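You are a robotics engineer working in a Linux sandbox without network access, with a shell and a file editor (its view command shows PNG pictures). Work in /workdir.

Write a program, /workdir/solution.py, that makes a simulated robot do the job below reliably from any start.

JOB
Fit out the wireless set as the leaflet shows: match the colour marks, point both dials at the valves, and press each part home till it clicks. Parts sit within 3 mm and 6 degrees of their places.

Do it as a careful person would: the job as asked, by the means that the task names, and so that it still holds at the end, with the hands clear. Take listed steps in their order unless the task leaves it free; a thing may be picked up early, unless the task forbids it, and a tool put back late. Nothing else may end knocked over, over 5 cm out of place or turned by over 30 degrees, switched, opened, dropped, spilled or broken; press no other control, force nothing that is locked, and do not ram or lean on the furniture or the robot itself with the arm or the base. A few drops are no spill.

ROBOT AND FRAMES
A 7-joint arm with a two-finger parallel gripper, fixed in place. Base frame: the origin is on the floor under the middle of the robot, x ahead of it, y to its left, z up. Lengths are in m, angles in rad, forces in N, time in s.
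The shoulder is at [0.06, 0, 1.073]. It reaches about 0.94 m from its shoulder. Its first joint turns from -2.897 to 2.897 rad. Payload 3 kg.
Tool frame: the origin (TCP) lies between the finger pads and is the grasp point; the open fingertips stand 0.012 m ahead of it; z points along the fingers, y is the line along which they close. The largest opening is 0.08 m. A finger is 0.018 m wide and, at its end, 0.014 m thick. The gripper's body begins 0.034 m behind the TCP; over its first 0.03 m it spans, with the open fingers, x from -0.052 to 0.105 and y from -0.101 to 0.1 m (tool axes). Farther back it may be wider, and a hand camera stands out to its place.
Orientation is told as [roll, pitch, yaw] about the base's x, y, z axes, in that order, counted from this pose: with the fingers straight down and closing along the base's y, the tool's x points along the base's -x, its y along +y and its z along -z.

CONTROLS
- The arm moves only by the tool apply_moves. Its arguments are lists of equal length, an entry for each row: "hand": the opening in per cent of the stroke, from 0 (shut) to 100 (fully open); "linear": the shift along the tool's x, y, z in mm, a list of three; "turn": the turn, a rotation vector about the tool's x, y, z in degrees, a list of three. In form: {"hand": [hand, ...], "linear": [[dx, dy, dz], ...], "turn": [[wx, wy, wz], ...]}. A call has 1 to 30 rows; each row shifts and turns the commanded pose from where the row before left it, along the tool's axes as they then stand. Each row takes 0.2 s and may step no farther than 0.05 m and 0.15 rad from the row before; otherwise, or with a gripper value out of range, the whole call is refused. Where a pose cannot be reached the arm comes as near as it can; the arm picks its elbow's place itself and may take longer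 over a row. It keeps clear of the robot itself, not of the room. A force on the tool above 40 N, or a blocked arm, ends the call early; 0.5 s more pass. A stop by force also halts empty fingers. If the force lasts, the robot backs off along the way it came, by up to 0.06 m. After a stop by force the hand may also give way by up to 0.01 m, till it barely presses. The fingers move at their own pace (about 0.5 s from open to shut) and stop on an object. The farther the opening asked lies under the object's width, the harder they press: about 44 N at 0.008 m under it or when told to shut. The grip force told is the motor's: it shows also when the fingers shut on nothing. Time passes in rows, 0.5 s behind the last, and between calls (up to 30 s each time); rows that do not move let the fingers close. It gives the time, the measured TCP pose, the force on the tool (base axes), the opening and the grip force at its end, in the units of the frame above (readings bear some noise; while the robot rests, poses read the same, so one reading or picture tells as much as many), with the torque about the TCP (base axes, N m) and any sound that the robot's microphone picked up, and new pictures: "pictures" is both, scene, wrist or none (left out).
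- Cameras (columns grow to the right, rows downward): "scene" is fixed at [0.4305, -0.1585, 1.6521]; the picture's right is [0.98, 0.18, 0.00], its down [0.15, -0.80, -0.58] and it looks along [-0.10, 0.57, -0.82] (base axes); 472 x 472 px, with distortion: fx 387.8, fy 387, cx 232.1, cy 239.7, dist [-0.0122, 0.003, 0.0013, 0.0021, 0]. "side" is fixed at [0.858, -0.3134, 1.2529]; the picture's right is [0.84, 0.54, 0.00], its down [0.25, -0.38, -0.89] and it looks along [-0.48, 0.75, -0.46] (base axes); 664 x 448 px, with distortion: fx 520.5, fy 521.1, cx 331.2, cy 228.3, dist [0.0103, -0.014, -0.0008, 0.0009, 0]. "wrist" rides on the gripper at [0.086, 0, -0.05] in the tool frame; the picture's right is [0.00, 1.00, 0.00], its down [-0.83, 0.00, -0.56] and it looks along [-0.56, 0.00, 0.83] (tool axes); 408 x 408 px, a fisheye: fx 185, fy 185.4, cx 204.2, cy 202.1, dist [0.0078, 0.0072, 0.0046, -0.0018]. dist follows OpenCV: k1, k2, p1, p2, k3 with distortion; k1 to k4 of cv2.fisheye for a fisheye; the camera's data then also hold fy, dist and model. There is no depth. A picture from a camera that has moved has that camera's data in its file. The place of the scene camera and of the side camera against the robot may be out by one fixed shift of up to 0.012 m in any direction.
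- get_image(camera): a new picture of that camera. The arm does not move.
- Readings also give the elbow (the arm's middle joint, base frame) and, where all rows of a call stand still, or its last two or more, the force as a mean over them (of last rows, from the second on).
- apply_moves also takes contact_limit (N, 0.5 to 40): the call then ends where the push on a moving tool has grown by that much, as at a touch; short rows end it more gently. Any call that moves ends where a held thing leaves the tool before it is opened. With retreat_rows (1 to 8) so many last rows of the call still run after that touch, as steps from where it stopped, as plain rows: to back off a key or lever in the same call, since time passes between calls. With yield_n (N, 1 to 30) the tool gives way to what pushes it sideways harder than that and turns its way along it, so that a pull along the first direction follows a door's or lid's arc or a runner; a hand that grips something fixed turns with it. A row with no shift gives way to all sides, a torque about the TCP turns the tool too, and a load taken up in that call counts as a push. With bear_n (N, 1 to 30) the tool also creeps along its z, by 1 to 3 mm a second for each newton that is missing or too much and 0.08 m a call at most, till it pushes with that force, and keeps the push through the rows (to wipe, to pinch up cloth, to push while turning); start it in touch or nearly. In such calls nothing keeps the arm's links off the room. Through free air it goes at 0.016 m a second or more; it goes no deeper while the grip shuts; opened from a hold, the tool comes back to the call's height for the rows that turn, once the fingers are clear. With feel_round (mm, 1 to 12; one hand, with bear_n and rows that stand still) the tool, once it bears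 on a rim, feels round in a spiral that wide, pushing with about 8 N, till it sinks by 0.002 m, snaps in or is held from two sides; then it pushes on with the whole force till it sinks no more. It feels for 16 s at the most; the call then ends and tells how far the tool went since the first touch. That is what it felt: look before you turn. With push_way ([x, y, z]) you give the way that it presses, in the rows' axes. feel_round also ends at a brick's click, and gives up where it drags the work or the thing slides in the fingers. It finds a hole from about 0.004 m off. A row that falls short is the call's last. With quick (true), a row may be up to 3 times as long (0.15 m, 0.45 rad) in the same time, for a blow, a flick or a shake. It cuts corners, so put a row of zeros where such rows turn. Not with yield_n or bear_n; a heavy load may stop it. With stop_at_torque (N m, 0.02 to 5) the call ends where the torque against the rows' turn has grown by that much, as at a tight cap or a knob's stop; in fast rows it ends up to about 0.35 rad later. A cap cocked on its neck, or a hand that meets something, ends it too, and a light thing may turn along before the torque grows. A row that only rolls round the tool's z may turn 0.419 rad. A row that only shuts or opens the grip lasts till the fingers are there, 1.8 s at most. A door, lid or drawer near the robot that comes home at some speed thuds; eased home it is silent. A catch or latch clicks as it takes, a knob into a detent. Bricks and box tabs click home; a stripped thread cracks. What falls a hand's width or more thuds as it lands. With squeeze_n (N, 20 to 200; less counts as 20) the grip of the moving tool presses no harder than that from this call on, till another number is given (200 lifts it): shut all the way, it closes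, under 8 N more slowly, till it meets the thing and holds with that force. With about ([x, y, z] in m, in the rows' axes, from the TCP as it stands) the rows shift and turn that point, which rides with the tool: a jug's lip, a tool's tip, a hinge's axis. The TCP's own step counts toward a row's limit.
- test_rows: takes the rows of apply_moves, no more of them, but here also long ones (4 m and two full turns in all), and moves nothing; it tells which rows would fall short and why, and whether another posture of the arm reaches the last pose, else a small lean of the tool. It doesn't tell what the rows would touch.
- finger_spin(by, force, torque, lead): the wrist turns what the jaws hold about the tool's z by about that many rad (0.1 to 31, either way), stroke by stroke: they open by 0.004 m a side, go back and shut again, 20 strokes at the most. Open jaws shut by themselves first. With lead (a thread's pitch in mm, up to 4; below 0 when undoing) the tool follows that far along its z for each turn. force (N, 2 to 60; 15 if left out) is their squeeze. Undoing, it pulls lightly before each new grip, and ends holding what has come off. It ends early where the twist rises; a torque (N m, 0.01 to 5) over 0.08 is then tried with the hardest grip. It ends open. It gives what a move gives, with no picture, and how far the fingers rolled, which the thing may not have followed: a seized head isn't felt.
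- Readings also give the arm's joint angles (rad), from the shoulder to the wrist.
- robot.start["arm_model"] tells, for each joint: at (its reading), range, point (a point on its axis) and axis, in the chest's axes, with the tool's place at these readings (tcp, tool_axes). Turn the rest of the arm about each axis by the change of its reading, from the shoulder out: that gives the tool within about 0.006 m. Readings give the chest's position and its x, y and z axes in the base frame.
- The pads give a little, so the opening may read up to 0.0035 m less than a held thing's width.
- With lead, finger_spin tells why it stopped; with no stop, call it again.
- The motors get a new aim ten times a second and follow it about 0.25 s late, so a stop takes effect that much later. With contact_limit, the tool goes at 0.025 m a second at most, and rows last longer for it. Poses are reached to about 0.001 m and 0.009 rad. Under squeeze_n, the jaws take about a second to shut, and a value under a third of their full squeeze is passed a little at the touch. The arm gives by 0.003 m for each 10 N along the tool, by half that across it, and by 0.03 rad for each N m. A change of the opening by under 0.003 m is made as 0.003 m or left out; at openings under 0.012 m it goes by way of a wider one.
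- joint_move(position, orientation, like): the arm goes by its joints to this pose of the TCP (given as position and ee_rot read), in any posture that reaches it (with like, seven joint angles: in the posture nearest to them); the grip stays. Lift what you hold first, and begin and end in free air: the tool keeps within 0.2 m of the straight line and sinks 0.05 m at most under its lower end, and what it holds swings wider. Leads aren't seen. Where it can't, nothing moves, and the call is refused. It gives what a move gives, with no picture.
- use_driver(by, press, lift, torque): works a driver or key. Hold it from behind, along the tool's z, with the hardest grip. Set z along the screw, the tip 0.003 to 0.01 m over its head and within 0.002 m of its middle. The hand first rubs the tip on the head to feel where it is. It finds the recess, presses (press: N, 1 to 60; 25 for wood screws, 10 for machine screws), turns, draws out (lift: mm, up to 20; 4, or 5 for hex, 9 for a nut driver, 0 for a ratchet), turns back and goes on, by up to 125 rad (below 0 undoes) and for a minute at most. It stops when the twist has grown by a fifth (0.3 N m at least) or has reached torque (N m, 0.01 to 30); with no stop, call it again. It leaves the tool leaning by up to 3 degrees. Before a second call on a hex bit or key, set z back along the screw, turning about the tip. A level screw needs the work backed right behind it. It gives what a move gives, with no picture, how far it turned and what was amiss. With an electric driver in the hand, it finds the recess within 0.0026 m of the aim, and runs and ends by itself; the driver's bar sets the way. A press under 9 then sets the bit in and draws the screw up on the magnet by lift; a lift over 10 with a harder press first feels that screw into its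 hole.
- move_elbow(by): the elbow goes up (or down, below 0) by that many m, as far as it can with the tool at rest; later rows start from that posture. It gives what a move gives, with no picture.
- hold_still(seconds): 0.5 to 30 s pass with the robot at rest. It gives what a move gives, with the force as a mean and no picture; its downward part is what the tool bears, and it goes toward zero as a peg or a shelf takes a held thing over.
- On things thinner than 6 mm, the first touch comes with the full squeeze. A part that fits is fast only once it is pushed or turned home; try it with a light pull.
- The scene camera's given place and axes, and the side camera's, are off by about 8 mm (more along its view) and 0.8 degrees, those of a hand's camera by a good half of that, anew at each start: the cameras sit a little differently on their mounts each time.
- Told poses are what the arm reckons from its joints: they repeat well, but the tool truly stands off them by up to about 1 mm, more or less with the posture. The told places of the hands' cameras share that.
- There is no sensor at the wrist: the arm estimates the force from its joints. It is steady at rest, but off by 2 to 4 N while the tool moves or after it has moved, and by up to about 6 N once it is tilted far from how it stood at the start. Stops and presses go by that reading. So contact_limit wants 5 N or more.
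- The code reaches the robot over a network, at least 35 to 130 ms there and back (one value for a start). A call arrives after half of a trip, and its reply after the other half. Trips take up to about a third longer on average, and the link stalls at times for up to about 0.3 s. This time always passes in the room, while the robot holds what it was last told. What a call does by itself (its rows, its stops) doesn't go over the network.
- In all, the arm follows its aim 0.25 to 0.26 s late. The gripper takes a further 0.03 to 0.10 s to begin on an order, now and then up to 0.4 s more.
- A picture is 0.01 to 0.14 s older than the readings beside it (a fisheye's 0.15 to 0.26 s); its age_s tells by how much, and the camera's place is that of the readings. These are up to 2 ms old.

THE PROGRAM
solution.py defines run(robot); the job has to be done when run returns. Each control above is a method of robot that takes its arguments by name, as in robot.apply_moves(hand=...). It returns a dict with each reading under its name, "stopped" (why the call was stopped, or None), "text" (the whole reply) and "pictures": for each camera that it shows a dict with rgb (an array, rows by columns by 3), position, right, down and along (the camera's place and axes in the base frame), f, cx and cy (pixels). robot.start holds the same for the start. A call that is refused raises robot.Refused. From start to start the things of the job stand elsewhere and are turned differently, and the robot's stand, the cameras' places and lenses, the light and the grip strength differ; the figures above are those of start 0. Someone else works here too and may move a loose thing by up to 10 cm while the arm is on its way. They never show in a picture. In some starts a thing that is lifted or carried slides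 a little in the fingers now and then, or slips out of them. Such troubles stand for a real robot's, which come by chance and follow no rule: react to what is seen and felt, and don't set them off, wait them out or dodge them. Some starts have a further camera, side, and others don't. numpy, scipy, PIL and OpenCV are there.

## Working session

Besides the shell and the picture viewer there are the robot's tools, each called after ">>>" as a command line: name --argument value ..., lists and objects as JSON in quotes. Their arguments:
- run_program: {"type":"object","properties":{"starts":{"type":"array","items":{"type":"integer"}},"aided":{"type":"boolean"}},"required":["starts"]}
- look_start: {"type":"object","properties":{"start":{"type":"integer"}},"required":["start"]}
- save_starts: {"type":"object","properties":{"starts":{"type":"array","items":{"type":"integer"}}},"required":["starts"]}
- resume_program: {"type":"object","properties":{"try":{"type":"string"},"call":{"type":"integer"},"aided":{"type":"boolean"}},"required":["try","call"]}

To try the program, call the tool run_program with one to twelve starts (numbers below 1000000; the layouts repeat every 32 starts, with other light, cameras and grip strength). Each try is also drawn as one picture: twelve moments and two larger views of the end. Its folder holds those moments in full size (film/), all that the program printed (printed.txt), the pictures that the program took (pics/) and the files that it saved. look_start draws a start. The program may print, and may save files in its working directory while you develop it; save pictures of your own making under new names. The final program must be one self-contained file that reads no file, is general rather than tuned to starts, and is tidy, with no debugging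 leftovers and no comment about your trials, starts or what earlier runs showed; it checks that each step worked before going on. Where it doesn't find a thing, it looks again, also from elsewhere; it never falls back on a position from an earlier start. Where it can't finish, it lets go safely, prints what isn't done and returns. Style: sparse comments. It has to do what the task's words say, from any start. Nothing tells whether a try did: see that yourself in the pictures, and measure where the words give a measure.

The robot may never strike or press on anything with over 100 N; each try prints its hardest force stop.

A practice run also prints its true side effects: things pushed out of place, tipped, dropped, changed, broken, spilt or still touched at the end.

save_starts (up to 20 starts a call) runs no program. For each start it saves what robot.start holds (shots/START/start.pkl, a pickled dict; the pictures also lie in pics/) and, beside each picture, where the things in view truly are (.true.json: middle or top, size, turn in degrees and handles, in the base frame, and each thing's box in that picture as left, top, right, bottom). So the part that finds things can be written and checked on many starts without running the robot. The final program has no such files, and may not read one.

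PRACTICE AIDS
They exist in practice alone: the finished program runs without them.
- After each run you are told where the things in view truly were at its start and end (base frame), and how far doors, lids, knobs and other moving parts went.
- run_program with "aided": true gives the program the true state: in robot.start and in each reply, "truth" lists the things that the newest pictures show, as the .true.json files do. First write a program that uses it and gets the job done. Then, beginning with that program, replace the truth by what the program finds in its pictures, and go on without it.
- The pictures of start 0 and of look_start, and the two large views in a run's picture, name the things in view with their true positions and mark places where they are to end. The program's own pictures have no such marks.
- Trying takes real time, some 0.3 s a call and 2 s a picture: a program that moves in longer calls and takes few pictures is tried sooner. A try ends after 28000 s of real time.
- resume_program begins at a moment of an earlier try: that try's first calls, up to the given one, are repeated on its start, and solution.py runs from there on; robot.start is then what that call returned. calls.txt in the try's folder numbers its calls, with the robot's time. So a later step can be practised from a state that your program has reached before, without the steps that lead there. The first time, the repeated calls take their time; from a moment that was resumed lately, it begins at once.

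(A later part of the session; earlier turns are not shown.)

View /workdir/v/m0.png

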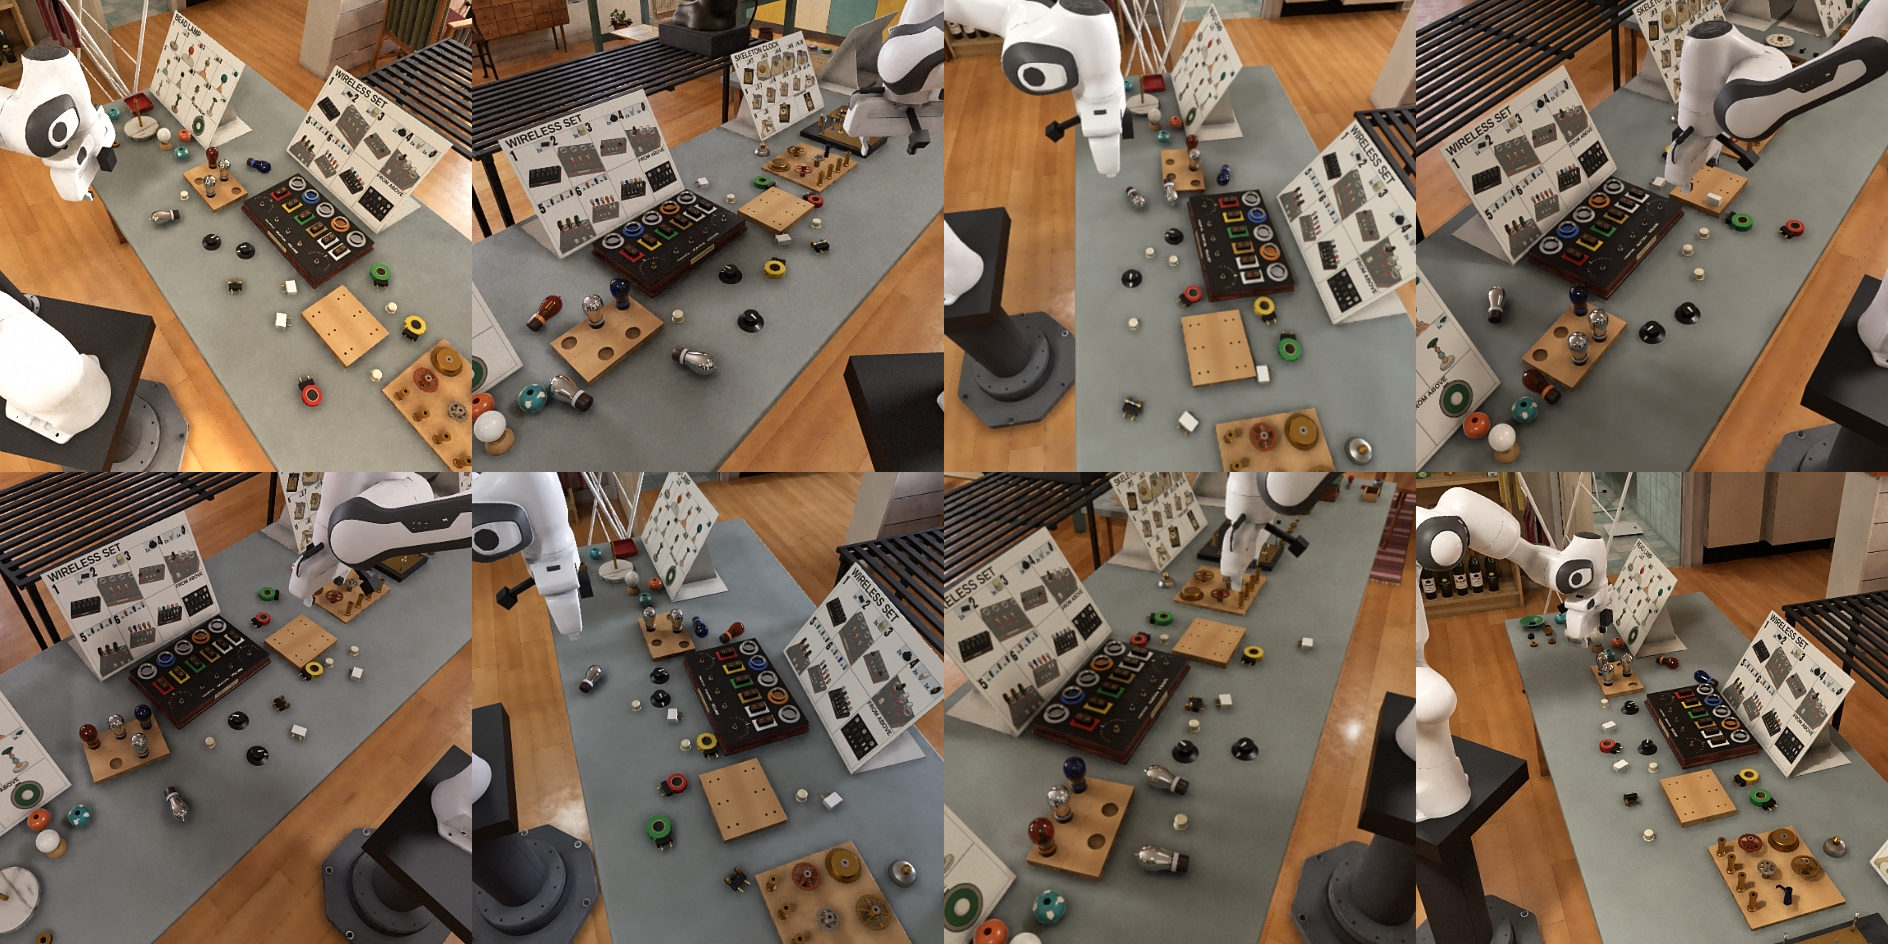

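View /workdir/v/m1.png

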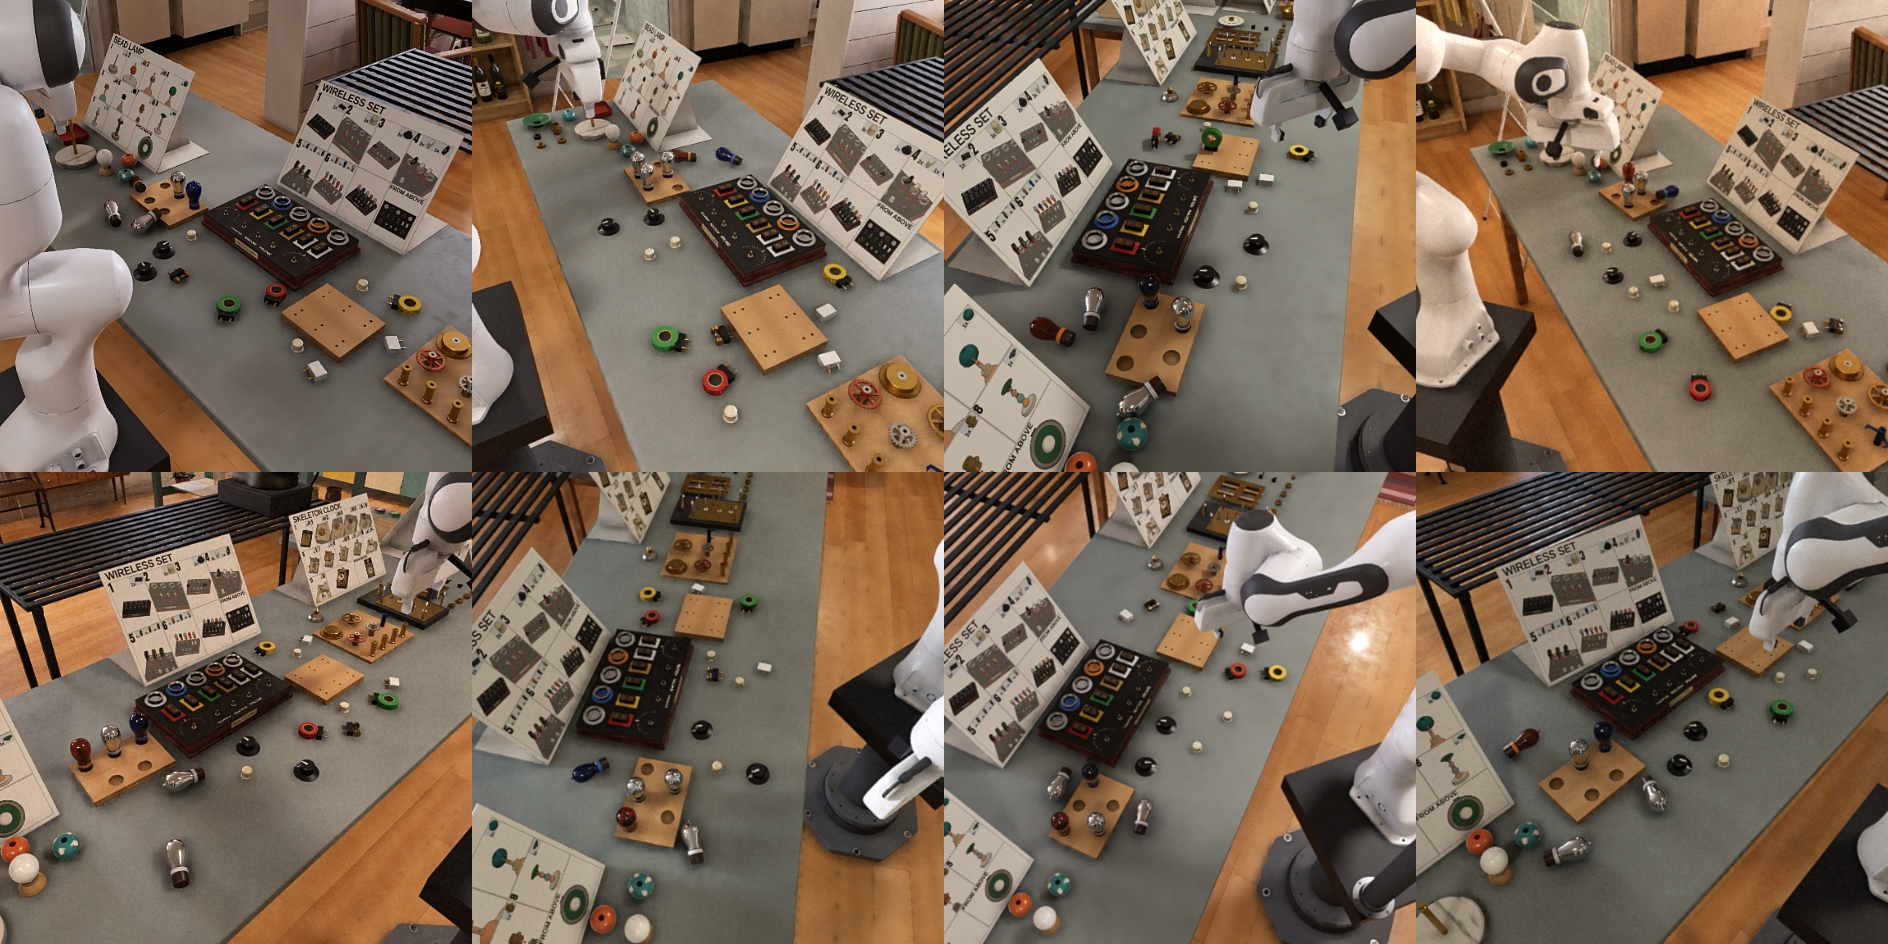

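```bash
cd /workdir; cat > tr.py <<'E'
import json,glob,pickle
def truth(s):
    out=[]
    for f in sorted(glob.glob(f'shots/{s}/pics/*.true.json')):
        for t in json.load(open(f))['things']:
            if not any(t['name']==o['name'] and t.get('centre')==o.get('centre') for o in out): out.append(t)
    return out
E
python3 -c "
from tr import *
import numpy as np
for s in range(32):
    T=truth(s); d=pickle.load(open(f'shots/{s}/start.pkl','rb'))
    print(s,len(T),list(d['pictures']),d['position'],d['ee_rot'],d['chest position'])
    print('    ',' '.join(f\"{t['name'].split()[0][:3]}{t['name'].split()[-1][0]}({t['centre'][0]:.2f},{t['centre'][1]:.2f},{t['centre'][2]:.3f},t{t['tilt']})\" for t in T))
"
```

```text
0 16 ['scene', 'wrist', 'side'] [0.0398, 0.3793, 1.0406] [0.0, 0.0, 0.0] [0.0, -0.0001, 1.073]
     silv(0.11,0.52,0.758,t84) bluv(0.35,0.78,0.758,t84) silv(0.25,0.70,0.791,t0) orav(0.20,0.75,0.791,t0) silv(0.22,0.63,0.791,t0) redc(0.56,0.11,0.748,t90) yelc(0.80,0.30,0.748,t90) grec(0.72,0.43,0.748,t90) cryd(0.35,0.33,0.748,t89) whip(0.49,0.26,0.748,t90) whip(0.49,0.35,0.748,t90) tund(0.26,0.46,0.752,t0) tund(0.36,0.45,0.752,t0) smak(0.14,0.61,0.750,t0) smak(0.71,0.17,0.750,t0) smak(0.75,0.34,0.750,t0)
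1 16 ['scene', 'wrist', 'side'] [0.4573, 0.1036, 1.0207] [0.0, 0.0, 0.0] [-0.0002, -0.0001, 1.073]
     silv(0.10,0.73,0.758,t84) bluv(0.30,0.66,0.791,t0) silv(0.25,0.70,0.791,t0) orav(0.28,0.81,0.758,t84) silv(0.15,0.51,0.758,t84) redc(0.68,0.17,0.748,t90) yelc(0.41,0.32,0.748,t90) grec(0.77,0.29,0.748,t90) cryd(0.47,0.19,0.748,t89) whip(0.78,0.48,0.748,t90) whip(0.51,0.28,0.748,t90) tund(0.25,0.39,0.752,t0) tund(0.39,0.42,0.752,t0) smak(0.27,0.54,0.750,t0) smak(0.69,0.40,0.750,t0) smak(0.57,0.18,0.750,t0)
2 16 ['scene', 'wrist', 'side'] [0.5088, 0.0053, 1.0847] [0.0, 0.0, 0.003] [-0.0, -0.0002, 1.0731]
     silv(0.55,0.18,0.758,t84) bluv(0.83,0.23,0.758,t84) silv(0.74,0.28,0.791,t0) orav(0.75,0.35,0.791,t0) silv(0.66,0.18,0.765,t107) redc(0.65,-0.16,0.748,t90) yelc(0.83,-0.23,0.748,t90) grec(0.86,-0.32,0.748,t90) cryd(0.49,-0.41,0.748,t89) whip(0.79,-0.38,0.748,t90) whip(0.60,-0.45,0.748,t90) tund(0.65,0.03,0.752,t0) tund(0.52,-0.09,0.752,t0) smak(0.57,-0.02,0.750,t0) smak(0.51,-0.21,0.750,t0) smak(0.63,-0.05,0.750,t0)
3 16 ['scene', 'wrist', 'side'] [0.4739, 0.1023, 1.0466] [0.0, 0.0, 0.002] [-0.0, -0.0001, 1.073]
     silv(0.55,0.40,0.791,t0) bluv(0.62,0.30,0.791,t0) silv(0.79,0.38,0.758,t84) orav(0.58,0.49,0.758,t84) silv(0.55,0.34,0.791,t0) redc(0.36,-0.17,0.748,t90) yelc(0.75,-0.28,0.748,t90) grec(0.48,-0.13,0.748,t90) cryd(0.65,-0.31,0.748,t89) whip(0.55,-0.14,0.765,t0) whip(0.72,-0.15,0.748,t90) tund(0.47,0.26,0.752,t0) tund(0.44,0.18,0.752,t0) smak(0.53,0.02,0.750,t0) smak(0.53,-0.05,0.750,t0) smak(0.47,0.08,0.750,t0)
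4 16 ['scene', 'wrist', 'side'] [0.5355, 0.0141, 1.0727] [0.0, 0.0, 0.0] [-0.0, -0.0, 1.073]
     silv(0.49,0.47,0.758,t84) bluv(0.71,0.40,0.791,t0) silv(0.73,0.46,0.791,t0) orav(0.75,0.52,0.791,t0) silv(0.65,0.45,0.791,t0) redc(0.79,-0.07,0.748,t90) yelc(0.55,-0.04,0.748,t90) grec(0.84,-0.18,0.748,t90) cryd(0.53,0.10,0.748,t89) whip(0.44,0.13,0.748,t90) whip(0.47,-0.12,0.748,t90) tund(0.47,0.25,0.752,t0) tund(0.57,0.21,0.752,t0) smak(0.57,0.31,0.750,t0) smak(0.52,-0.19,0.750,t0) smak(0.54,-0.10,0.750,t0)
5 16 ['scene', 'wrist', 'side'] [0.3972, 0.0575, 1.0754] [0.0, -0.002, 0.003] [-0.0001, 0.0001, 1.0729]
     silv(0.60,0.35,0.791,t0) bluv(0.74,0.31,0.758,t84) silv(0.67,0.32,0.791,t0) orav(0.82,0.25,0.758,t84) silv(0.40,0.21,0.758,t84) redc(0.51,-0.17,0.748,t90) yelc(0.62,-0.10,0.748,t90) grec(0.46,-0.27,0.748,t90) cryd(0.57,-0.41,0.748,t89) whip(0.82,-0.31,0.748,t90) whip(0.58,0.02,0.748,t90) tund(0.58,0.17,0.752,t0) tund(0.56,0.09,0.752,t0) smak(0.77,-0.29,0.750,t0) smak(0.57,-0.08,0.750,t0) smak(0.49,0.08,0.750,t0)
6 16 ['scene', 'wrist', 'side'] [0.4839, -0.0231, 1.0225] [0.0, 0.0, 0.0] [-0.0001, -0.0002, 1.073]
     silv(0.45,0.46,0.758,t84) bluv(0.65,0.38,0.791,t0) silv(0.64,0.45,0.791,t0) orav(0.63,0.51,0.791,t0) silv(0.51,0.31,0.758,t84) redc(0.76,-0.10,0.748,t90) yelc(0.48,-0.13,0.748,t90) grec(0.76,-0.20,0.748,t90) cryd(0.54,0.08,0.748,t89) whip(0.49,0.05,0.748,t90) whip(0.37,-0.23,0.748,t90) tund(0.40,0.17,0.752,t0) tund(0.51,0.22,0.752,t0) smak(0.71,-0.12,0.750,t0) smak(0.45,0.38,0.750,t0) smak(0.52,0.15,0.750,t0)
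7 16 ['scene', 'wrist', 'side'] [0.2195, 0.5021, 0.9969] [0.0, 0.0, 0.0] [0.0002, -0.0002, 1.0731]
     silv(0.13,0.68,0.791,t0) bluv(0.44,0.79,0.758,t84) silv(0.20,0.70,0.791,t0) orav(0.29,0.83,0.758,t84) silv(0.18,0.63,0.791,t0) redc(0.34,0.36,0.748,t90) yelc(0.71,0.40,0.748,t90) grec(0.78,0.34,0.748,t90) cryd(0.49,0.20,0.748,t89) whip(0.28,0.44,0.748,t90) whip(0.40,0.30,0.748,t90) tund(0.30,0.55,0.752,t0) tund(0.43,0.41,0.752,t0) smak(0.22,0.54,0.750,t0) smak(0.48,0.33,0.750,t0) smak(0.58,0.11,0.750,t0)
8 16 ['scene', 'wrist', 'side'] [0.3106, 0.4656, 1.0787] [0.0, 0.0, 0.001] [-0.0002, 0.0, 1.0731]
     silv(0.45,0.51,0.758,t84) bluv(0.62,0.40,0.791,t0) silv(0.62,0.47,0.791,t0) orav(0.56,0.58,0.764,t106) silv(0.49,0.42,0.763,t101) redc(0.56,0.03,0.748,t90) yelc(0.75,-0.16,0.748,t90) grec(0.45,0.06,0.748,t90) cryd(0.44,0.22,0.748,t89) whip(0.64,-0.22,0.748,t90) whip(0.47,-0.17,0.748,t90) tund(0.39,0.28,0.752,t0) tund(0.47,0.32,0.752,t0) smak(0.55,0.32,0.750,t0) smak(0.73,-0.07,0.750,t0) smak(0.49,-0.10,0.750,t0)
9 16 ['scene', 'wrist', 'side'] [0.4103, 0.3405, 1.0476] [-0.002, 0.0, 0.0] [0.0, -0.0, 1.073]
     silv(0.55,0.45,0.791,t0) bluv(0.82,0.43,0.758,t84) silv(0.62,0.42,0.791,t0) orav(0.70,0.49,0.758,t84) silv(0.55,0.39,0.791,t0) redc(0.45,-0.20,0.748,t90) yelc(0.80,-0.10,0.748,t90) grec(0.41,-0.09,0.748,t90) cryd(0.50,-0.12,0.748,t89) whip(0.64,-0.27,0.748,t90) whip(0.71,-0.16,0.748,t90) tund(0.41,0.29,0.752,t0) tund(0.52,0.27,0.752,t0) smak(0.46,0.15,0.750,t0) smak(0.43,-0.27,0.750,t0) smak(0.53,0.16,0.750,t0)
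10 16 ['scene', 'wrist', 'side'] [0.409, 0.2622, 1.0157] [0.0, -0.002, 0.0] [-0.0001, -0.0, 1.0729]
     silv(0.20,0.69,0.763,t101) bluv(0.37,0.58,0.791,t0) silv(0.41,0.68,0.758,t84) orav(0.39,0.77,0.758,t84) silv(0.29,0.56,0.791,t0) redc(0.85,0.34,0.759,t83) yelc(0.62,0.03,0.748,t90) grec(0.73,0.24,0.784,t0) cryd(0.84,0.30,0.748,t89) whip(0.59,0.26,0.748,t90) whip(0.58,0.17,0.748,t90) tund(0.41,0.32,0.752,t0) tund(0.38,0.46,0.752,t0) smak(0.51,0.26,0.750,t0) smak(0.33,0.41,0.750,t0) smak(0.84,0.18,0.750,t0)
11 16 ['scene', 'wrist', 'side'] [0.3338, -0.1909, 1.0729] [0.0, 0.0, 0.0] [0.0, -0.0, 1.0728]
     silv(0.42,-0.13,0.758,t84) bluv(0.73,-0.30,0.763,t102) silv(0.71,-0.22,0.791,t0) orav(0.75,-0.17,0.791,t0) silv(0.63,-0.21,0.791,t0) redc(0.07,-0.55,0.748,t90) yelc(0.33,-0.69,0.748,t90) grec(0.16,-0.43,0.748,t90) cryd(0.32,-0.80,0.748,t89) whip(0.28,-0.75,0.748,t90) whip(0.34,-0.38,0.748,t90) tund(0.49,-0.27,0.752,t0) tund(0.34,-0.27,0.752,t0) smak(0.29,-0.34,0.750,t0) smak(0.43,-0.21,0.750,t0) smak(0.27,-0.44,0.750,t0)
12 16 ['scene', 'wrist', 'side'] [0.4445, -0.0875, 1.0528] [0.0, 0.002, 0.002] [-0.0, -0.0001, 1.073]
     silv(0.47,0.52,0.758,t84) bluv(0.76,0.39,0.791,t0) silv(0.76,0.46,0.791,t0) orav(0.77,0.53,0.791,t0) silv(0.60,0.40,0.758,t84) redc(0.53,0.08,0.748,t90) yelc(0.85,-0.09,0.748,t90) grec(0.49,-0.14,0.748,t90) cryd(0.48,0.01,0.748,t89) whip(0.81,-0.21,0.748,t90) whip(0.51,-0.22,0.748,t90) tund(0.46,0.18,0.752,t0) tund(0.59,0.22,0.752,t0) smak(0.54,0.28,0.750,t0) smak(0.77,-0.14,0.750,t0) smak(0.53,-0.04,0.750,t0)
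13 16 ['scene', 'wrist', 'side'] [-0.1456, 0.4627, 1.051] [0.0, 0.0, -0.002] [-0.0, -0.0003, 1.0729]
     silv(0.03,0.73,0.758,t84) bluv(0.29,0.84,0.758,t84) silv(0.18,0.77,0.791,t0) orav(0.13,0.82,0.791,t0) silv(0.15,0.70,0.791,t0) redc(0.65,0.49,0.748,t90) yelc(0.73,0.43,0.748,t90) grec(0.53,0.21,0.748,t90) cryd(0.37,0.44,0.748,t89) whip(0.32,0.32,0.748,t90) whip(0.67,0.30,0.748,t90) tund(0.08,0.52,0.752,t0) tund(0.25,0.56,0.752,t0) smak(0.31,0.41,0.750,t0) smak(0.43,0.41,0.750,t0) smak(0.15,0.59,0.750,t0)
14 16 ['scene', 'wrist', 'side'] [0.4114, 0.2575, 1.03] [0.0, 0.0, 0.0] [-0.0002, -0.0, 1.0729]
     silv(0.18,0.68,0.791,t0) bluv(0.30,0.66,0.791,t0) silv(0.32,0.73,0.758,t84) orav(0.20,0.75,0.791,t0) silv(0.18,0.57,0.758,t84) redc(0.49,0.21,0.748,t90) yelc(0.45,0.11,0.748,t90) grec(0.74,0.22,0.748,t90) cryd(0.81,0.34,0.748,t89) whip(0.55,0.14,0.748,t90) whip(0.79,0.42,0.748,t90) tund(0.30,0.52,0.752,t0) tund(0.40,0.44,0.752,t0) smak(0.47,0.35,0.750,t0) smak(0.30,0.39,0.750,t0) smak(0.36,0.28,0.750,t0)
15 16 ['scene', 'wrist', 'side'] [0.4076, -0.0616, 1.0355] [0.0, 0.0, -0.002] [-0.0, -0.0, 1.0729]
     silv(0.49,0.41,0.758,t84) bluv(0.62,0.20,0.791,t0) silv(0.62,0.27,0.791,t0) orav(0.76,0.32,0.758,t84) silv(0.46,0.22,0.758,t84) redc(0.78,-0.25,0.748,t90) yelc(0.54,-0.09,0.748,t90) grec(0.41,-0.15,0.748,t90) cryd(0.78,-0.39,0.748,t89) whip(0.71,-0.35,0.748,t90) whip(0.50,-0.41,0.748,t90) tund(0.48,0.12,0.752,t0) tund(0.52,0.02,0.752,t0) smak(0.48,-0.25,0.750,t0) smak(0.42,0.05,0.750,t0) smak(0.43,-0.32,0.750,t0)
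16 16 ['scene', 'wrist', 'side'] [0.3592, 0.3342, 1.0851] [0.0, 0.0, -0.002] [0.0003, 0.0001, 1.073]
     silv(0.45,0.35,0.758,t84) bluv(0.62,0.24,0.791,t0) silv(0.72,0.28,0.758,t84) orav(0.67,0.37,0.764,t105) silv(0.55,0.28,0.791,t0) redc(0.69,-0.28,0.748,t90) yelc(0.50,-0.40,0.748,t90) grec(0.44,-0.17,0.748,t90) cryd(0.46,-0.26,0.748,t89) whip(0.79,-0.25,0.748,t90) whip(0.41,-0.01,0.748,t90) tund(0.46,0.14,0.752,t0) tund(0.55,0.12,0.752,t0) smak(0.48,-0.05,0.750,t0) smak(0.73,-0.22,0.750,t0) smak(0.56,-0.03,0.750,t0)
17 16 ['scene', 'wrist', 'side'] [0.4486, 0.1137, 1.0289] [0.0, 0.0, 0.0] [-0.0, -0.0001, 1.0732]
     silv(0.53,0.44,0.791,t0) bluv(0.74,0.40,0.758,t84) silv(0.61,0.42,0.791,t0) orav(0.78,0.49,0.758,t84) silv(0.54,0.38,0.791,t0) redc(0.54,0.08,0.748,t90) yelc(0.75,-0.25,0.748,t90) grec(0.46,-0.14,0.748,t90) cryd(0.46,-0.22,0.748,t89) whip(0.51,-0.30,0.748,t90) whip(0.41,0.07,0.748,t90) tund(0.53,0.27,0.752,t0) tund(0.48,0.18,0.752,t0) smak(0.46,0.11,0.750,t0) smak(0.43,0.29,0.750,t0) smak(0.49,-0.07,0.750,t0)
18 16 ['scene', 'wrist', 'side'] [0.4223, 0.3115, 1.0319] [0.0, 0.0, 0.002] [-0.0002, -0.0, 1.073]
     silv(0.57,0.49,0.758,t84) bluv(0.74,0.24,0.758,t84) silv(0.64,0.32,0.791,t0) orav(0.86,0.36,0.758,t84) silv(0.48,0.24,0.758,t84) redc(0.76,-0.41,0.748,t90) yelc(0.48,0.02,0.748,t90) grec(0.49,-0.25,0.748,t90) cryd(0.80,-0.34,0.748,t89) whip(0.77,-0.26,0.748,t90) whip(0.67,-0.42,0.748,t90) tund(0.49,0.14,0.752,t0) tund(0.58,0.08,0.752,t0) smak(0.56,-0.03,0.750,t0) smak(0.50,-0.09,0.750,t0) smak(0.56,-0.11,0.750,t0)
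19 16 ['scene', 'wrist', 'side'] [0.379, 0.1413, 1.034] [0.0, 0.0, 0.0] [0.0, 0.0, 1.0732]
     silv(0.24,0.52,0.758,t84) bluv(0.41,0.60,0.765,t107) silv(0.36,0.71,0.791,t0) orav(0.31,0.75,0.791,t0) silv(0.34,0.56,0.763,t103) redc(0.68,0.02,0.748,t90) yelc(0.86,0.32,0.748,t90) grec(0.48,0.28,0.748,t90) cryd(0.75,0.10,0.748,t89) whip(0.39,0.20,0.748,t90) whip(0.83,0.25,0.748,t90) tund(0.35,0.47,0.752,t0) tund(0.41,0.34,0.752,t0) smak(0.42,0.42,0.750,t0) smak(0.27,0.39,0.750,t0) smak(0.54,0.10,0.750,t0)
20 16 ['scene', 'wrist', 'side'] [0.4165, 0.0272, 0.9944] [0.0, 0.0, -0.002] [-0.0001, -0.0002, 1.0732]
     silv(0.46,0.38,0.758,t84) bluv(0.62,0.20,0.791,t0) silv(0.62,0.27,0.791,t0) orav(0.77,0.35,0.758,t84) silv(0.47,0.31,0.758,t84) redc(0.45,-0.23,0.748,t90) yelc(0.48,-0.13,0.748,t90) grec(0.47,-0.45,0.748,t90) cryd(0.43,-0.03,0.748,t89) whip(0.78,-0.31,0.748,t90) whip(0.81,-0.39,0.748,t90) tund(0.46,0.04,0.752,t0) tund(0.55,0.00,0.752,t0) smak(0.55,0.14,0.750,t0) smak(0.37,-0.19,0.750,t0) smak(0.56,-0.08,0.750,t0)
21 16 ['scene', 'wrist', 'side'] [0.3187, -0.2115, 1.07] [0.0, 0.0, 0.0] [0.0002, 0.0, 1.073]
     silv(0.50,0.43,0.758,t84) bluv(0.70,0.31,0.791,t0) silv(0.70,0.37,0.791,t0) orav(0.71,0.44,0.791,t0) silv(0.41,0.33,0.758,t84) redc(0.42,-0.03,0.748,t90) yelc(0.47,-0.23,0.748,t90) grec(0.55,-0.06,0.748,t90) cryd(0.49,-0.01,0.748,t89) whip(0.84,-0.20,0.748,t90) whip(0.39,-0.20,0.748,t90) tund(0.55,0.25,0.752,t0) tund(0.54,0.06,0.752,t0) smak(0.75,-0.19,0.750,t0) smak(0.50,0.14,0.750,t0) smak(0.65,-0.32,0.750,t0)
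22 16 ['scene', 'wrist', 'side'] [0.1897, 0.3843, 1.0641] [0.0, -0.001, -0.001] [0.0001, 0.0001, 1.0732]
     silv(0.20,0.70,0.791,t0) bluv(0.32,0.68,0.791,t0) silv(0.30,0.82,0.758,t84) orav(0.22,0.77,0.791,t0) silv(0.24,0.65,0.791,t0) redc(0.85,0.38,0.748,t90) yelc(0.69,0.43,0.748,t90) grec(0.52,0.39,0.748,t90) cryd(0.44,0.43,0.748,t89) whip(0.60,0.19,0.748,t90) whip(0.74,0.38,0.748,t90) tund(0.34,0.58,0.752,t0) tund(0.24,0.53,0.752,t0) smak(0.35,0.75,0.750,t0) smak(0.39,0.47,0.750,t0) smak(0.41,0.34,0.750,t0)
23 16 ['scene', 'wrist', 'side'] [0.424, -0.2512, 1.0005] [0.0, 0.002, 0.0] [-0.0, 0.0001, 1.073]
     silv(0.53,0.42,0.791,t0) bluv(0.76,0.29,0.758,t84) silv(0.73,0.42,0.758,t84) orav(0.60,0.47,0.791,t0) silv(0.54,0.36,0.791,t0) redc(0.79,-0.26,0.748,t90) yelc(0.40,-0.03,0.748,t90) grec(0.77,-0.15,0.748,t90) cryd(0.46,-0.18,0.748,t89) whip(0.47,-0.27,0.748,t90) whip(0.65,-0.33,0.748,t90) tund(0.54,0.23,0.752,t0) tund(0.53,0.12,0.752,t0) smak(0.41,0.20,0.750,t0) smak(0.56,-0.04,0.750,t0) smak(0.51,0.03,0.750,t0)
24 16 ['scene', 'wrist', 'side'] [0.1457, 0.3463, 1.0139] [-0.001, 0.0, 0.0] [-0.0002, 0.0002, 1.0731]
     silv(0.12,0.58,0.758,t84) bluv(0.37,0.58,0.791,t0) silv(0.32,0.63,0.791,t0) orav(0.40,0.81,0.758,t84) silv(0.15,0.52,0.758,t84) redc(0.49,0.13,0.748,t90) yelc(0.80,0.14,0.748,t90) grec(0.68,0.09,0.748,t90) cryd(0.87,0.31,0.748,t89) whip(0.64,0.28,0.751,t54) whip(0.80,0.36,0.748,t90) tund(0.26,0.40,0.752,t0) tund(0.36,0.42,0.752,t0) smak(0.47,0.32,0.750,t0) smak(0.57,0.17,0.750,t0) smak(0.53,0.33,0.750,t0)
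25 16 ['scene', 'wrist', 'side'] [0.4781, -0.0824, 1.03] [0.0, 0.0, 0.001] [0.0001, -0.0001, 1.073]
     silv(0.30,0.54,0.791,t0) bluv(0.42,0.51,0.791,t0) silv(0.46,0.56,0.758,t84) orav(0.44,0.70,0.758,t84) silv(0.35,0.49,0.791,t0) redc(0.60,0.13,0.748,t90) yelc(0.67,0.08,0.748,t90) grec(0.93,0.17,0.748,t90) cryd(0.53,0.20,0.748,t89) whip(0.56,0.30,0.748,t90) whip(0.86,0.33,0.748,t90) tund(0.41,0.39,0.752,t0) tund(0.47,0.26,0.752,t0) smak(0.62,0.21,0.750,t0) smak(0.35,0.26,0.750,t0) smak(0.73,-0.06,0.750,t0)
26 16 ['scene', 'wrist', 'side'] [0.0865, 0.4039, 1.0104] [0.0, 0.0, 0.0] [0.0, 0.0, 1.073]
     silv(0.17,0.58,0.758,t84) bluv(0.36,0.72,0.791,t0) silv(0.32,0.77,0.791,t0) orav(0.28,0.82,0.791,t0) silv(0.28,0.70,0.791,t0) redc(0.80,0.46,0.748,t90) yelc(0.71,0.12,0.748,t90) grec(0.47,0.32,0.748,t90) cryd(0.35,0.47,0.748,t89) whip(0.54,0.17,0.748,t90) whip(0.51,0.25,0.748,t90) tund(0.34,0.57,0.752,t0) tund(0.40,0.52,0.752,t0) smak(0.54,0.35,0.750,t0) smak(0.25,0.59,0.750,t0) smak(0.73,0.40,0.750,t0)
27 16 ['scene', 'wrist', 'side'] [0.0953, 0.3846, 1.004] [-0.002, -0.004, 0.002] [0.0002, 0.0, 1.0729]
     silv(0.15,0.72,0.758,t84) bluv(0.33,0.62,0.791,t0) silv(0.44,0.77,0.758,t84) orav(0.31,0.81,0.758,t84) silv(0.13,0.54,0.758,t84) redc(0.74,0.40,0.748,t90) yelc(0.75,0.18,0.748,t90) grec(0.64,0.08,0.748,t90) cryd(0.79,0.24,0.748,t89) whip(0.50,0.16,0.748,t90) whip(0.45,0.36,0.748,t90) tund(0.27,0.37,0.752,t0) tund(0.37,0.45,0.752,t0) smak(0.34,0.53,0.750,t0) smak(0.49,0.29,0.750,t0) smak(0.58,0.12,0.750,t0)
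28 16 ['scene', 'wrist', 'side'] [0.4679, 0.1282, 1.0283] [0.0, 0.0, 0.0] [-0.0001, -0.0001, 1.073]
     silv(0.15,0.55,0.758,t84) bluv(0.31,0.83,0.758,t84) silv(0.26,0.78,0.791,t0) orav(0.21,0.82,0.791,t0) silv(0.23,0.70,0.791,t0) redc(0.73,0.55,0.748,t90) yelc(0.51,0.18,0.748,t90) grec(0.56,0.27,0.748,t90) cryd(0.72,0.28,0.748,t89) whip(0.64,0.20,0.748,t90) whip(0.78,0.35,0.748,t90) tund(0.30,0.62,0.752,t0) tund(0.29,0.45,0.752,t0) smak(0.49,0.39,0.750,t0) smak(0.37,0.51,0.750,t0) smak(0.46,0.46,0.750,t0)
29 16 ['scene', 'wrist', 'side'] [0.3757, 0.345, 1.0205] [0.0, 0.0, 0.0] [-0.0, -0.0001, 1.073]
     silv(0.52,0.35,0.791,t0) bluv(0.60,0.27,0.791,t0) silv(0.59,0.33,0.791,t0) orav(0.84,0.32,0.758,t84) silv(0.45,0.30,0.758,t84) redc(0.61,-0.37,0.748,t90) yelc(0.38,-0.25,0.748,t90) grec(0.75,-0.23,0.748,t90) cryd(0.42,-0.10,0.748,t89) whip(0.47,-0.24,0.748,t90) whip(0.43,-0.38,0.748,t90) tund(0.55,0.10,0.752,t0) tund(0.47,0.12,0.752,t0) smak(0.54,0.00,0.750,t0) smak(0.54,-0.06,0.750,t0) smak(0.74,-0.35,0.750,t0)
30 16 ['scene', 'wrist', 'side'] [0.4085, 0.2952, 1.0152] [0.0, 0.0, 0.0] [-0.0, -0.0, 1.0728]
     silv(0.12,0.63,0.758,t84) bluv(0.39,0.73,0.758,t84) silv(0.29,0.74,0.791,t0) orav(0.16,0.80,0.758,t84) silv(0.23,0.61,0.758,t84) redc(0.48,0.46,0.748,t90) yelc(0.53,0.41,0.748,t90) grec(0.72,0.20,0.748,t90) cryd(0.44,0.23,0.748,t89) whip(0.83,0.41,0.748,t90) whip(0.48,0.36,0.748,t90) tund(0.30,0.52,0.752,t0) tund(0.34,0.38,0.752,t0) smak(0.37,0.28,0.750,t0) smak(0.36,0.48,0.750,t0) smak(0.41,0.50,0.750,t0)
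31 16 ['scene', 'wrist', 'side'] [0.4019, 0.3893, 1.0081] [-0.002, 0.0, 0.002] [0.0, 0.0001, 1.0728]
     silv(0.47,0.50,0.791,t0) bluv(0.54,0.40,0.791,t0) silv(0.73,0.46,0.758,t84) orav(0.68,0.55,0.758,t84) silv(0.47,0.44,0.791,t0) redc(0.70,-0.08,0.748,t90) yelc(0.83,-0.08,0.748,t90) grec(0.45,0.10,0.748,t90) cryd(0.49,-0.27,0.748,t89) whip(0.48,-0.17,0.748,t90) whip(0.40,-0.04,0.748,t90) tund(0.62,0.41,0.752,t0) tund(0.40,0.29,0.752,t0) smak(0.55,0.26,0.750,t0) smak(0.68,0.37,0.750,t0) smak(0.53,0.09,0.750,t0)
```

>>> look_start --start 10

```text
clock: 0.0
position: [0.409, 0.2622, 1.0157]
ee_rot: [0.0, -0.002, 0.0]
ft_force: [0.0, 0.0, 0.0]
torque: [0.0, 0.0, 0.0]
width: 0.08
gripper_force: 0.1
joint angles: [0.637, -0.264, 0.007, 2.513, 0.002, 0.888, 0.642]
elbow: [0.058, -0.0009, 1.3998]
chest position: [-0.0001, -0.0, 1.0729]
chest axes: [[1.0, 0.0, 0.0], [0.0, 1.0, 0.0], [0.0, 0.0, 1.0]]
pictures: runs/003_start10/pics/000_scene.png, runs/003_start10/pics/000_wrist.png, runs/003_start10/pics/000_side.png
```

View /workdir/runs/003_start10/pics/000_wrist.png

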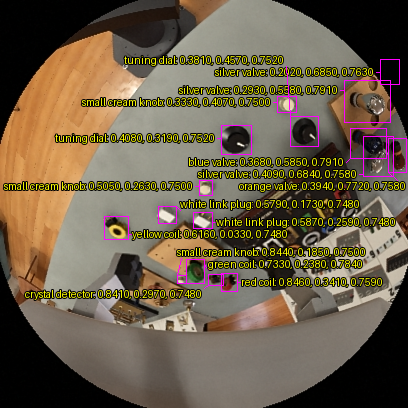

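```bash
cd /workdir; python3 -c "
from PIL import Image
W=Image.new('RGB',(664*3,448*3))
for i,s in enumerate([2,8,10,11,16,19,24,3,31]):
    a=Image.open(f'shots/{s}/pics/000_side.png'); W.paste(a,((i%3)*664,(i//3)*448))
W.save(f'v/m0.png')
"
```

```text
(no output)
```

View /workdir/v/m0.png

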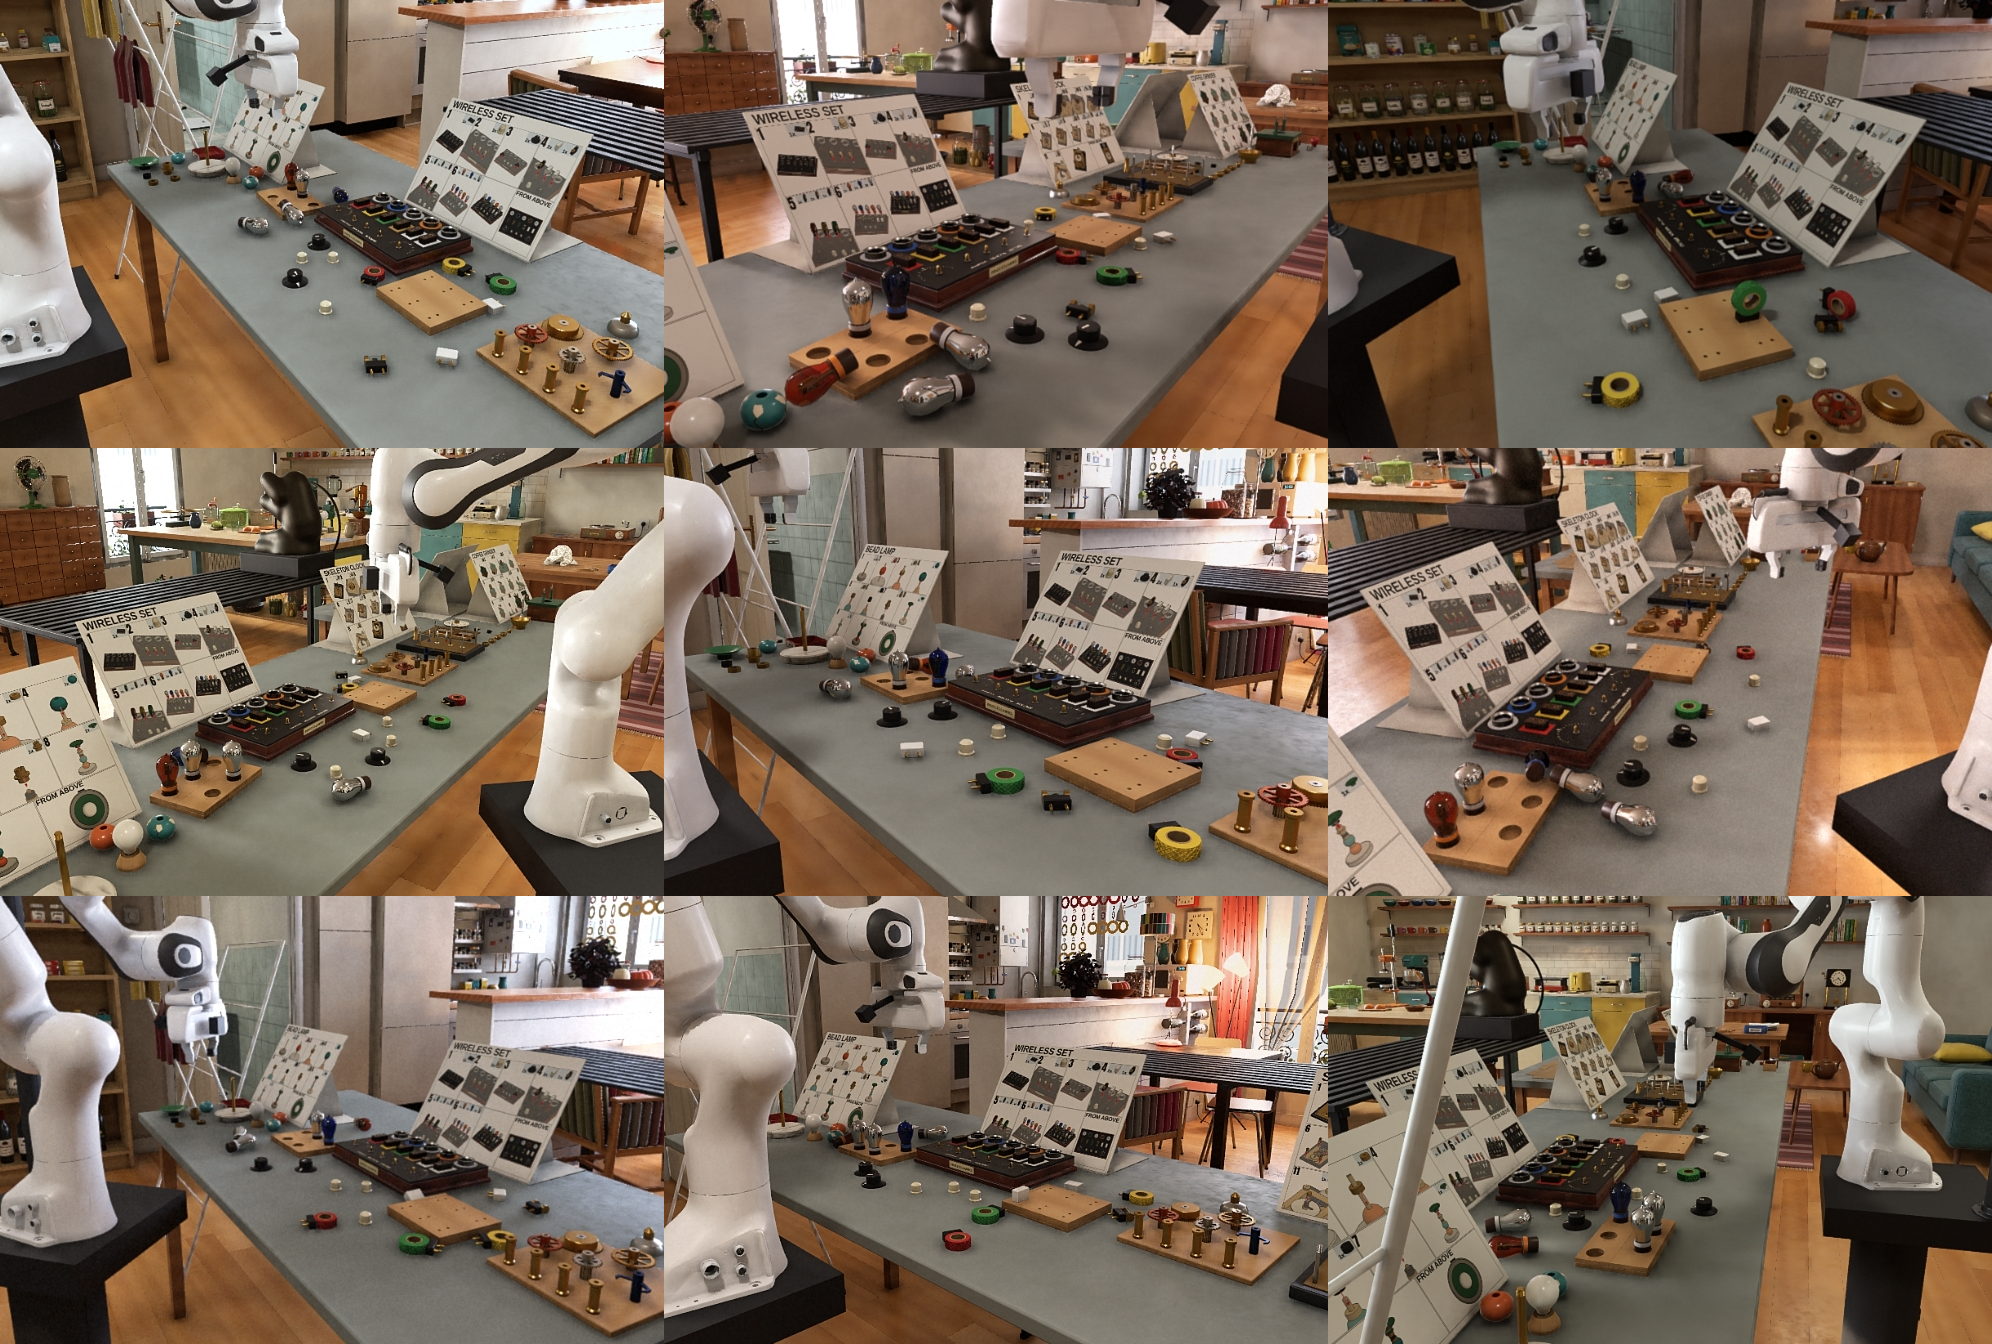

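```bash
cd /workdir; python3 -c "import torch" ; python3 -c "import numba"; pip list 2>/dev/null | head -40; which gcc g++ cc; free -g; df -h . | tail -1
cat > solution.py <<'E'
import numpy as np, os, time, sys
from scipy.spatial.transform import Rotation as Ro
R0=np.diag([-1.,1,-1])
def pose(r): return np.array(r['position']), Ro.from_euler('xyz',r['ee_rot']).as_matrix()@R0
def rows(p,R,p1,R1,hand=100,step=0.04):
    rv=Ro.from_matrix(R.T@R1).as_rotvec()
    n=int(max(1,np.ceil(np.linalg.norm(p1-p)/step),np.ceil(np.linalg.norm(rv)/0.13)))
    L=[];T=[]
    for i in range(n):
        Ri=R@Ro.from_rotvec(rv*i/n).as_matrix()
        L.append((Ri.T@(p1-p)/n*1000).tolist());T.append(np.degrees(rv/n).tolist())
    return dict(hand=[hand]*n,linear=L,turn=T)
def run(robot):
    print(os.getcwd(), os.listdir('.'), os.path.exists('/workdir/tr.py'), sys.version, os.cpu_count())
    r=robot.start
    print(r.keys()); print(r.get('truth'))
    def go(p1,e,pics='wrist',hand=100):
        nonlocal r
        p,R=pose(r); p1=np.array(p1); R1=Ro.from_euler('xyz',e,degrees=True).as_matrix()@R0
        a=rows(p,R,p1,R1,hand)
        t=time.time()
        tr=robot.test_rows(**a); t1=time.time()
        r=robot.apply_moves(**a); t2=time.time()
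        p,R=pose(r)
        print(tr['text'],'|',len(a['hand']),'rows',p-p1,Ro.from_matrix(R@R1.T).as_rotvec().round(4),r['clock'],t1-t,t2-t1)
        if pics:
            for c in pics.split():
                t=time.time(); g=robot.get_image(camera=c); print(c,time.time()-t, g.keys(), {k:v for k,v in g['pictures'][c].items() if k!='rgb'})
        return r
    go([0.60,0.17,1.0],[0,0,-12]); print(r['text']); print({k:v for k,v in r.items() if k not in('text','truth')})
    go([0.72,0.14,0.92],[0,0,-12])
    go([0.72,0.14,0.86],[0,0,-12])
    go([0.80,0.12,0.96],[0,-25,-12])
    go([0.60,0.17,0.95],[0,0,-12],None)
    go([0.56,0.47,0.85],[0,0,0])
    go([0.54,0.24,0.83],[0,0,0])
    go([0.55,0.10,0.80],[0,0,0],hand=40)
    go([0.60,-0.08,0.82],[0,0,0],hand=0)
    go([0.45,0.30,1.05],[0,0,0],'scene side')
    go([0.45,0.30,1.05],[0,0,90],'scene side')
E
```

```text
               total        used        free      shared  buff/cache   available
Mem:               3           0           3           0           0           3
Swap:              0           0           0
/dev/vda        252G  1.5G   80G   2% /Traceback (most recent call last):
  File "<string>", line 1, in <module>
    import torch
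ModuleNotFoundError: No module named 'torch'
Traceback (most recent call last):
  File "<string>", line 1, in <module>
    import numba
ModuleNotFoundError: No module named 'numba'
which: no gcc in (/usr/local/sbin:/usr/local/bin:/usr/sbin:/usr/bin:/sbin:/bin)
which: no g++ in (/usr/local/sbin:/usr/local/bin:/usr/sbin:/usr/bin:/sbin:/bin)
which: no cc in (/usr/local/sbin:/usr/local/bin:/usr/sbin:/usr/bin:/sbin:/bin)
```

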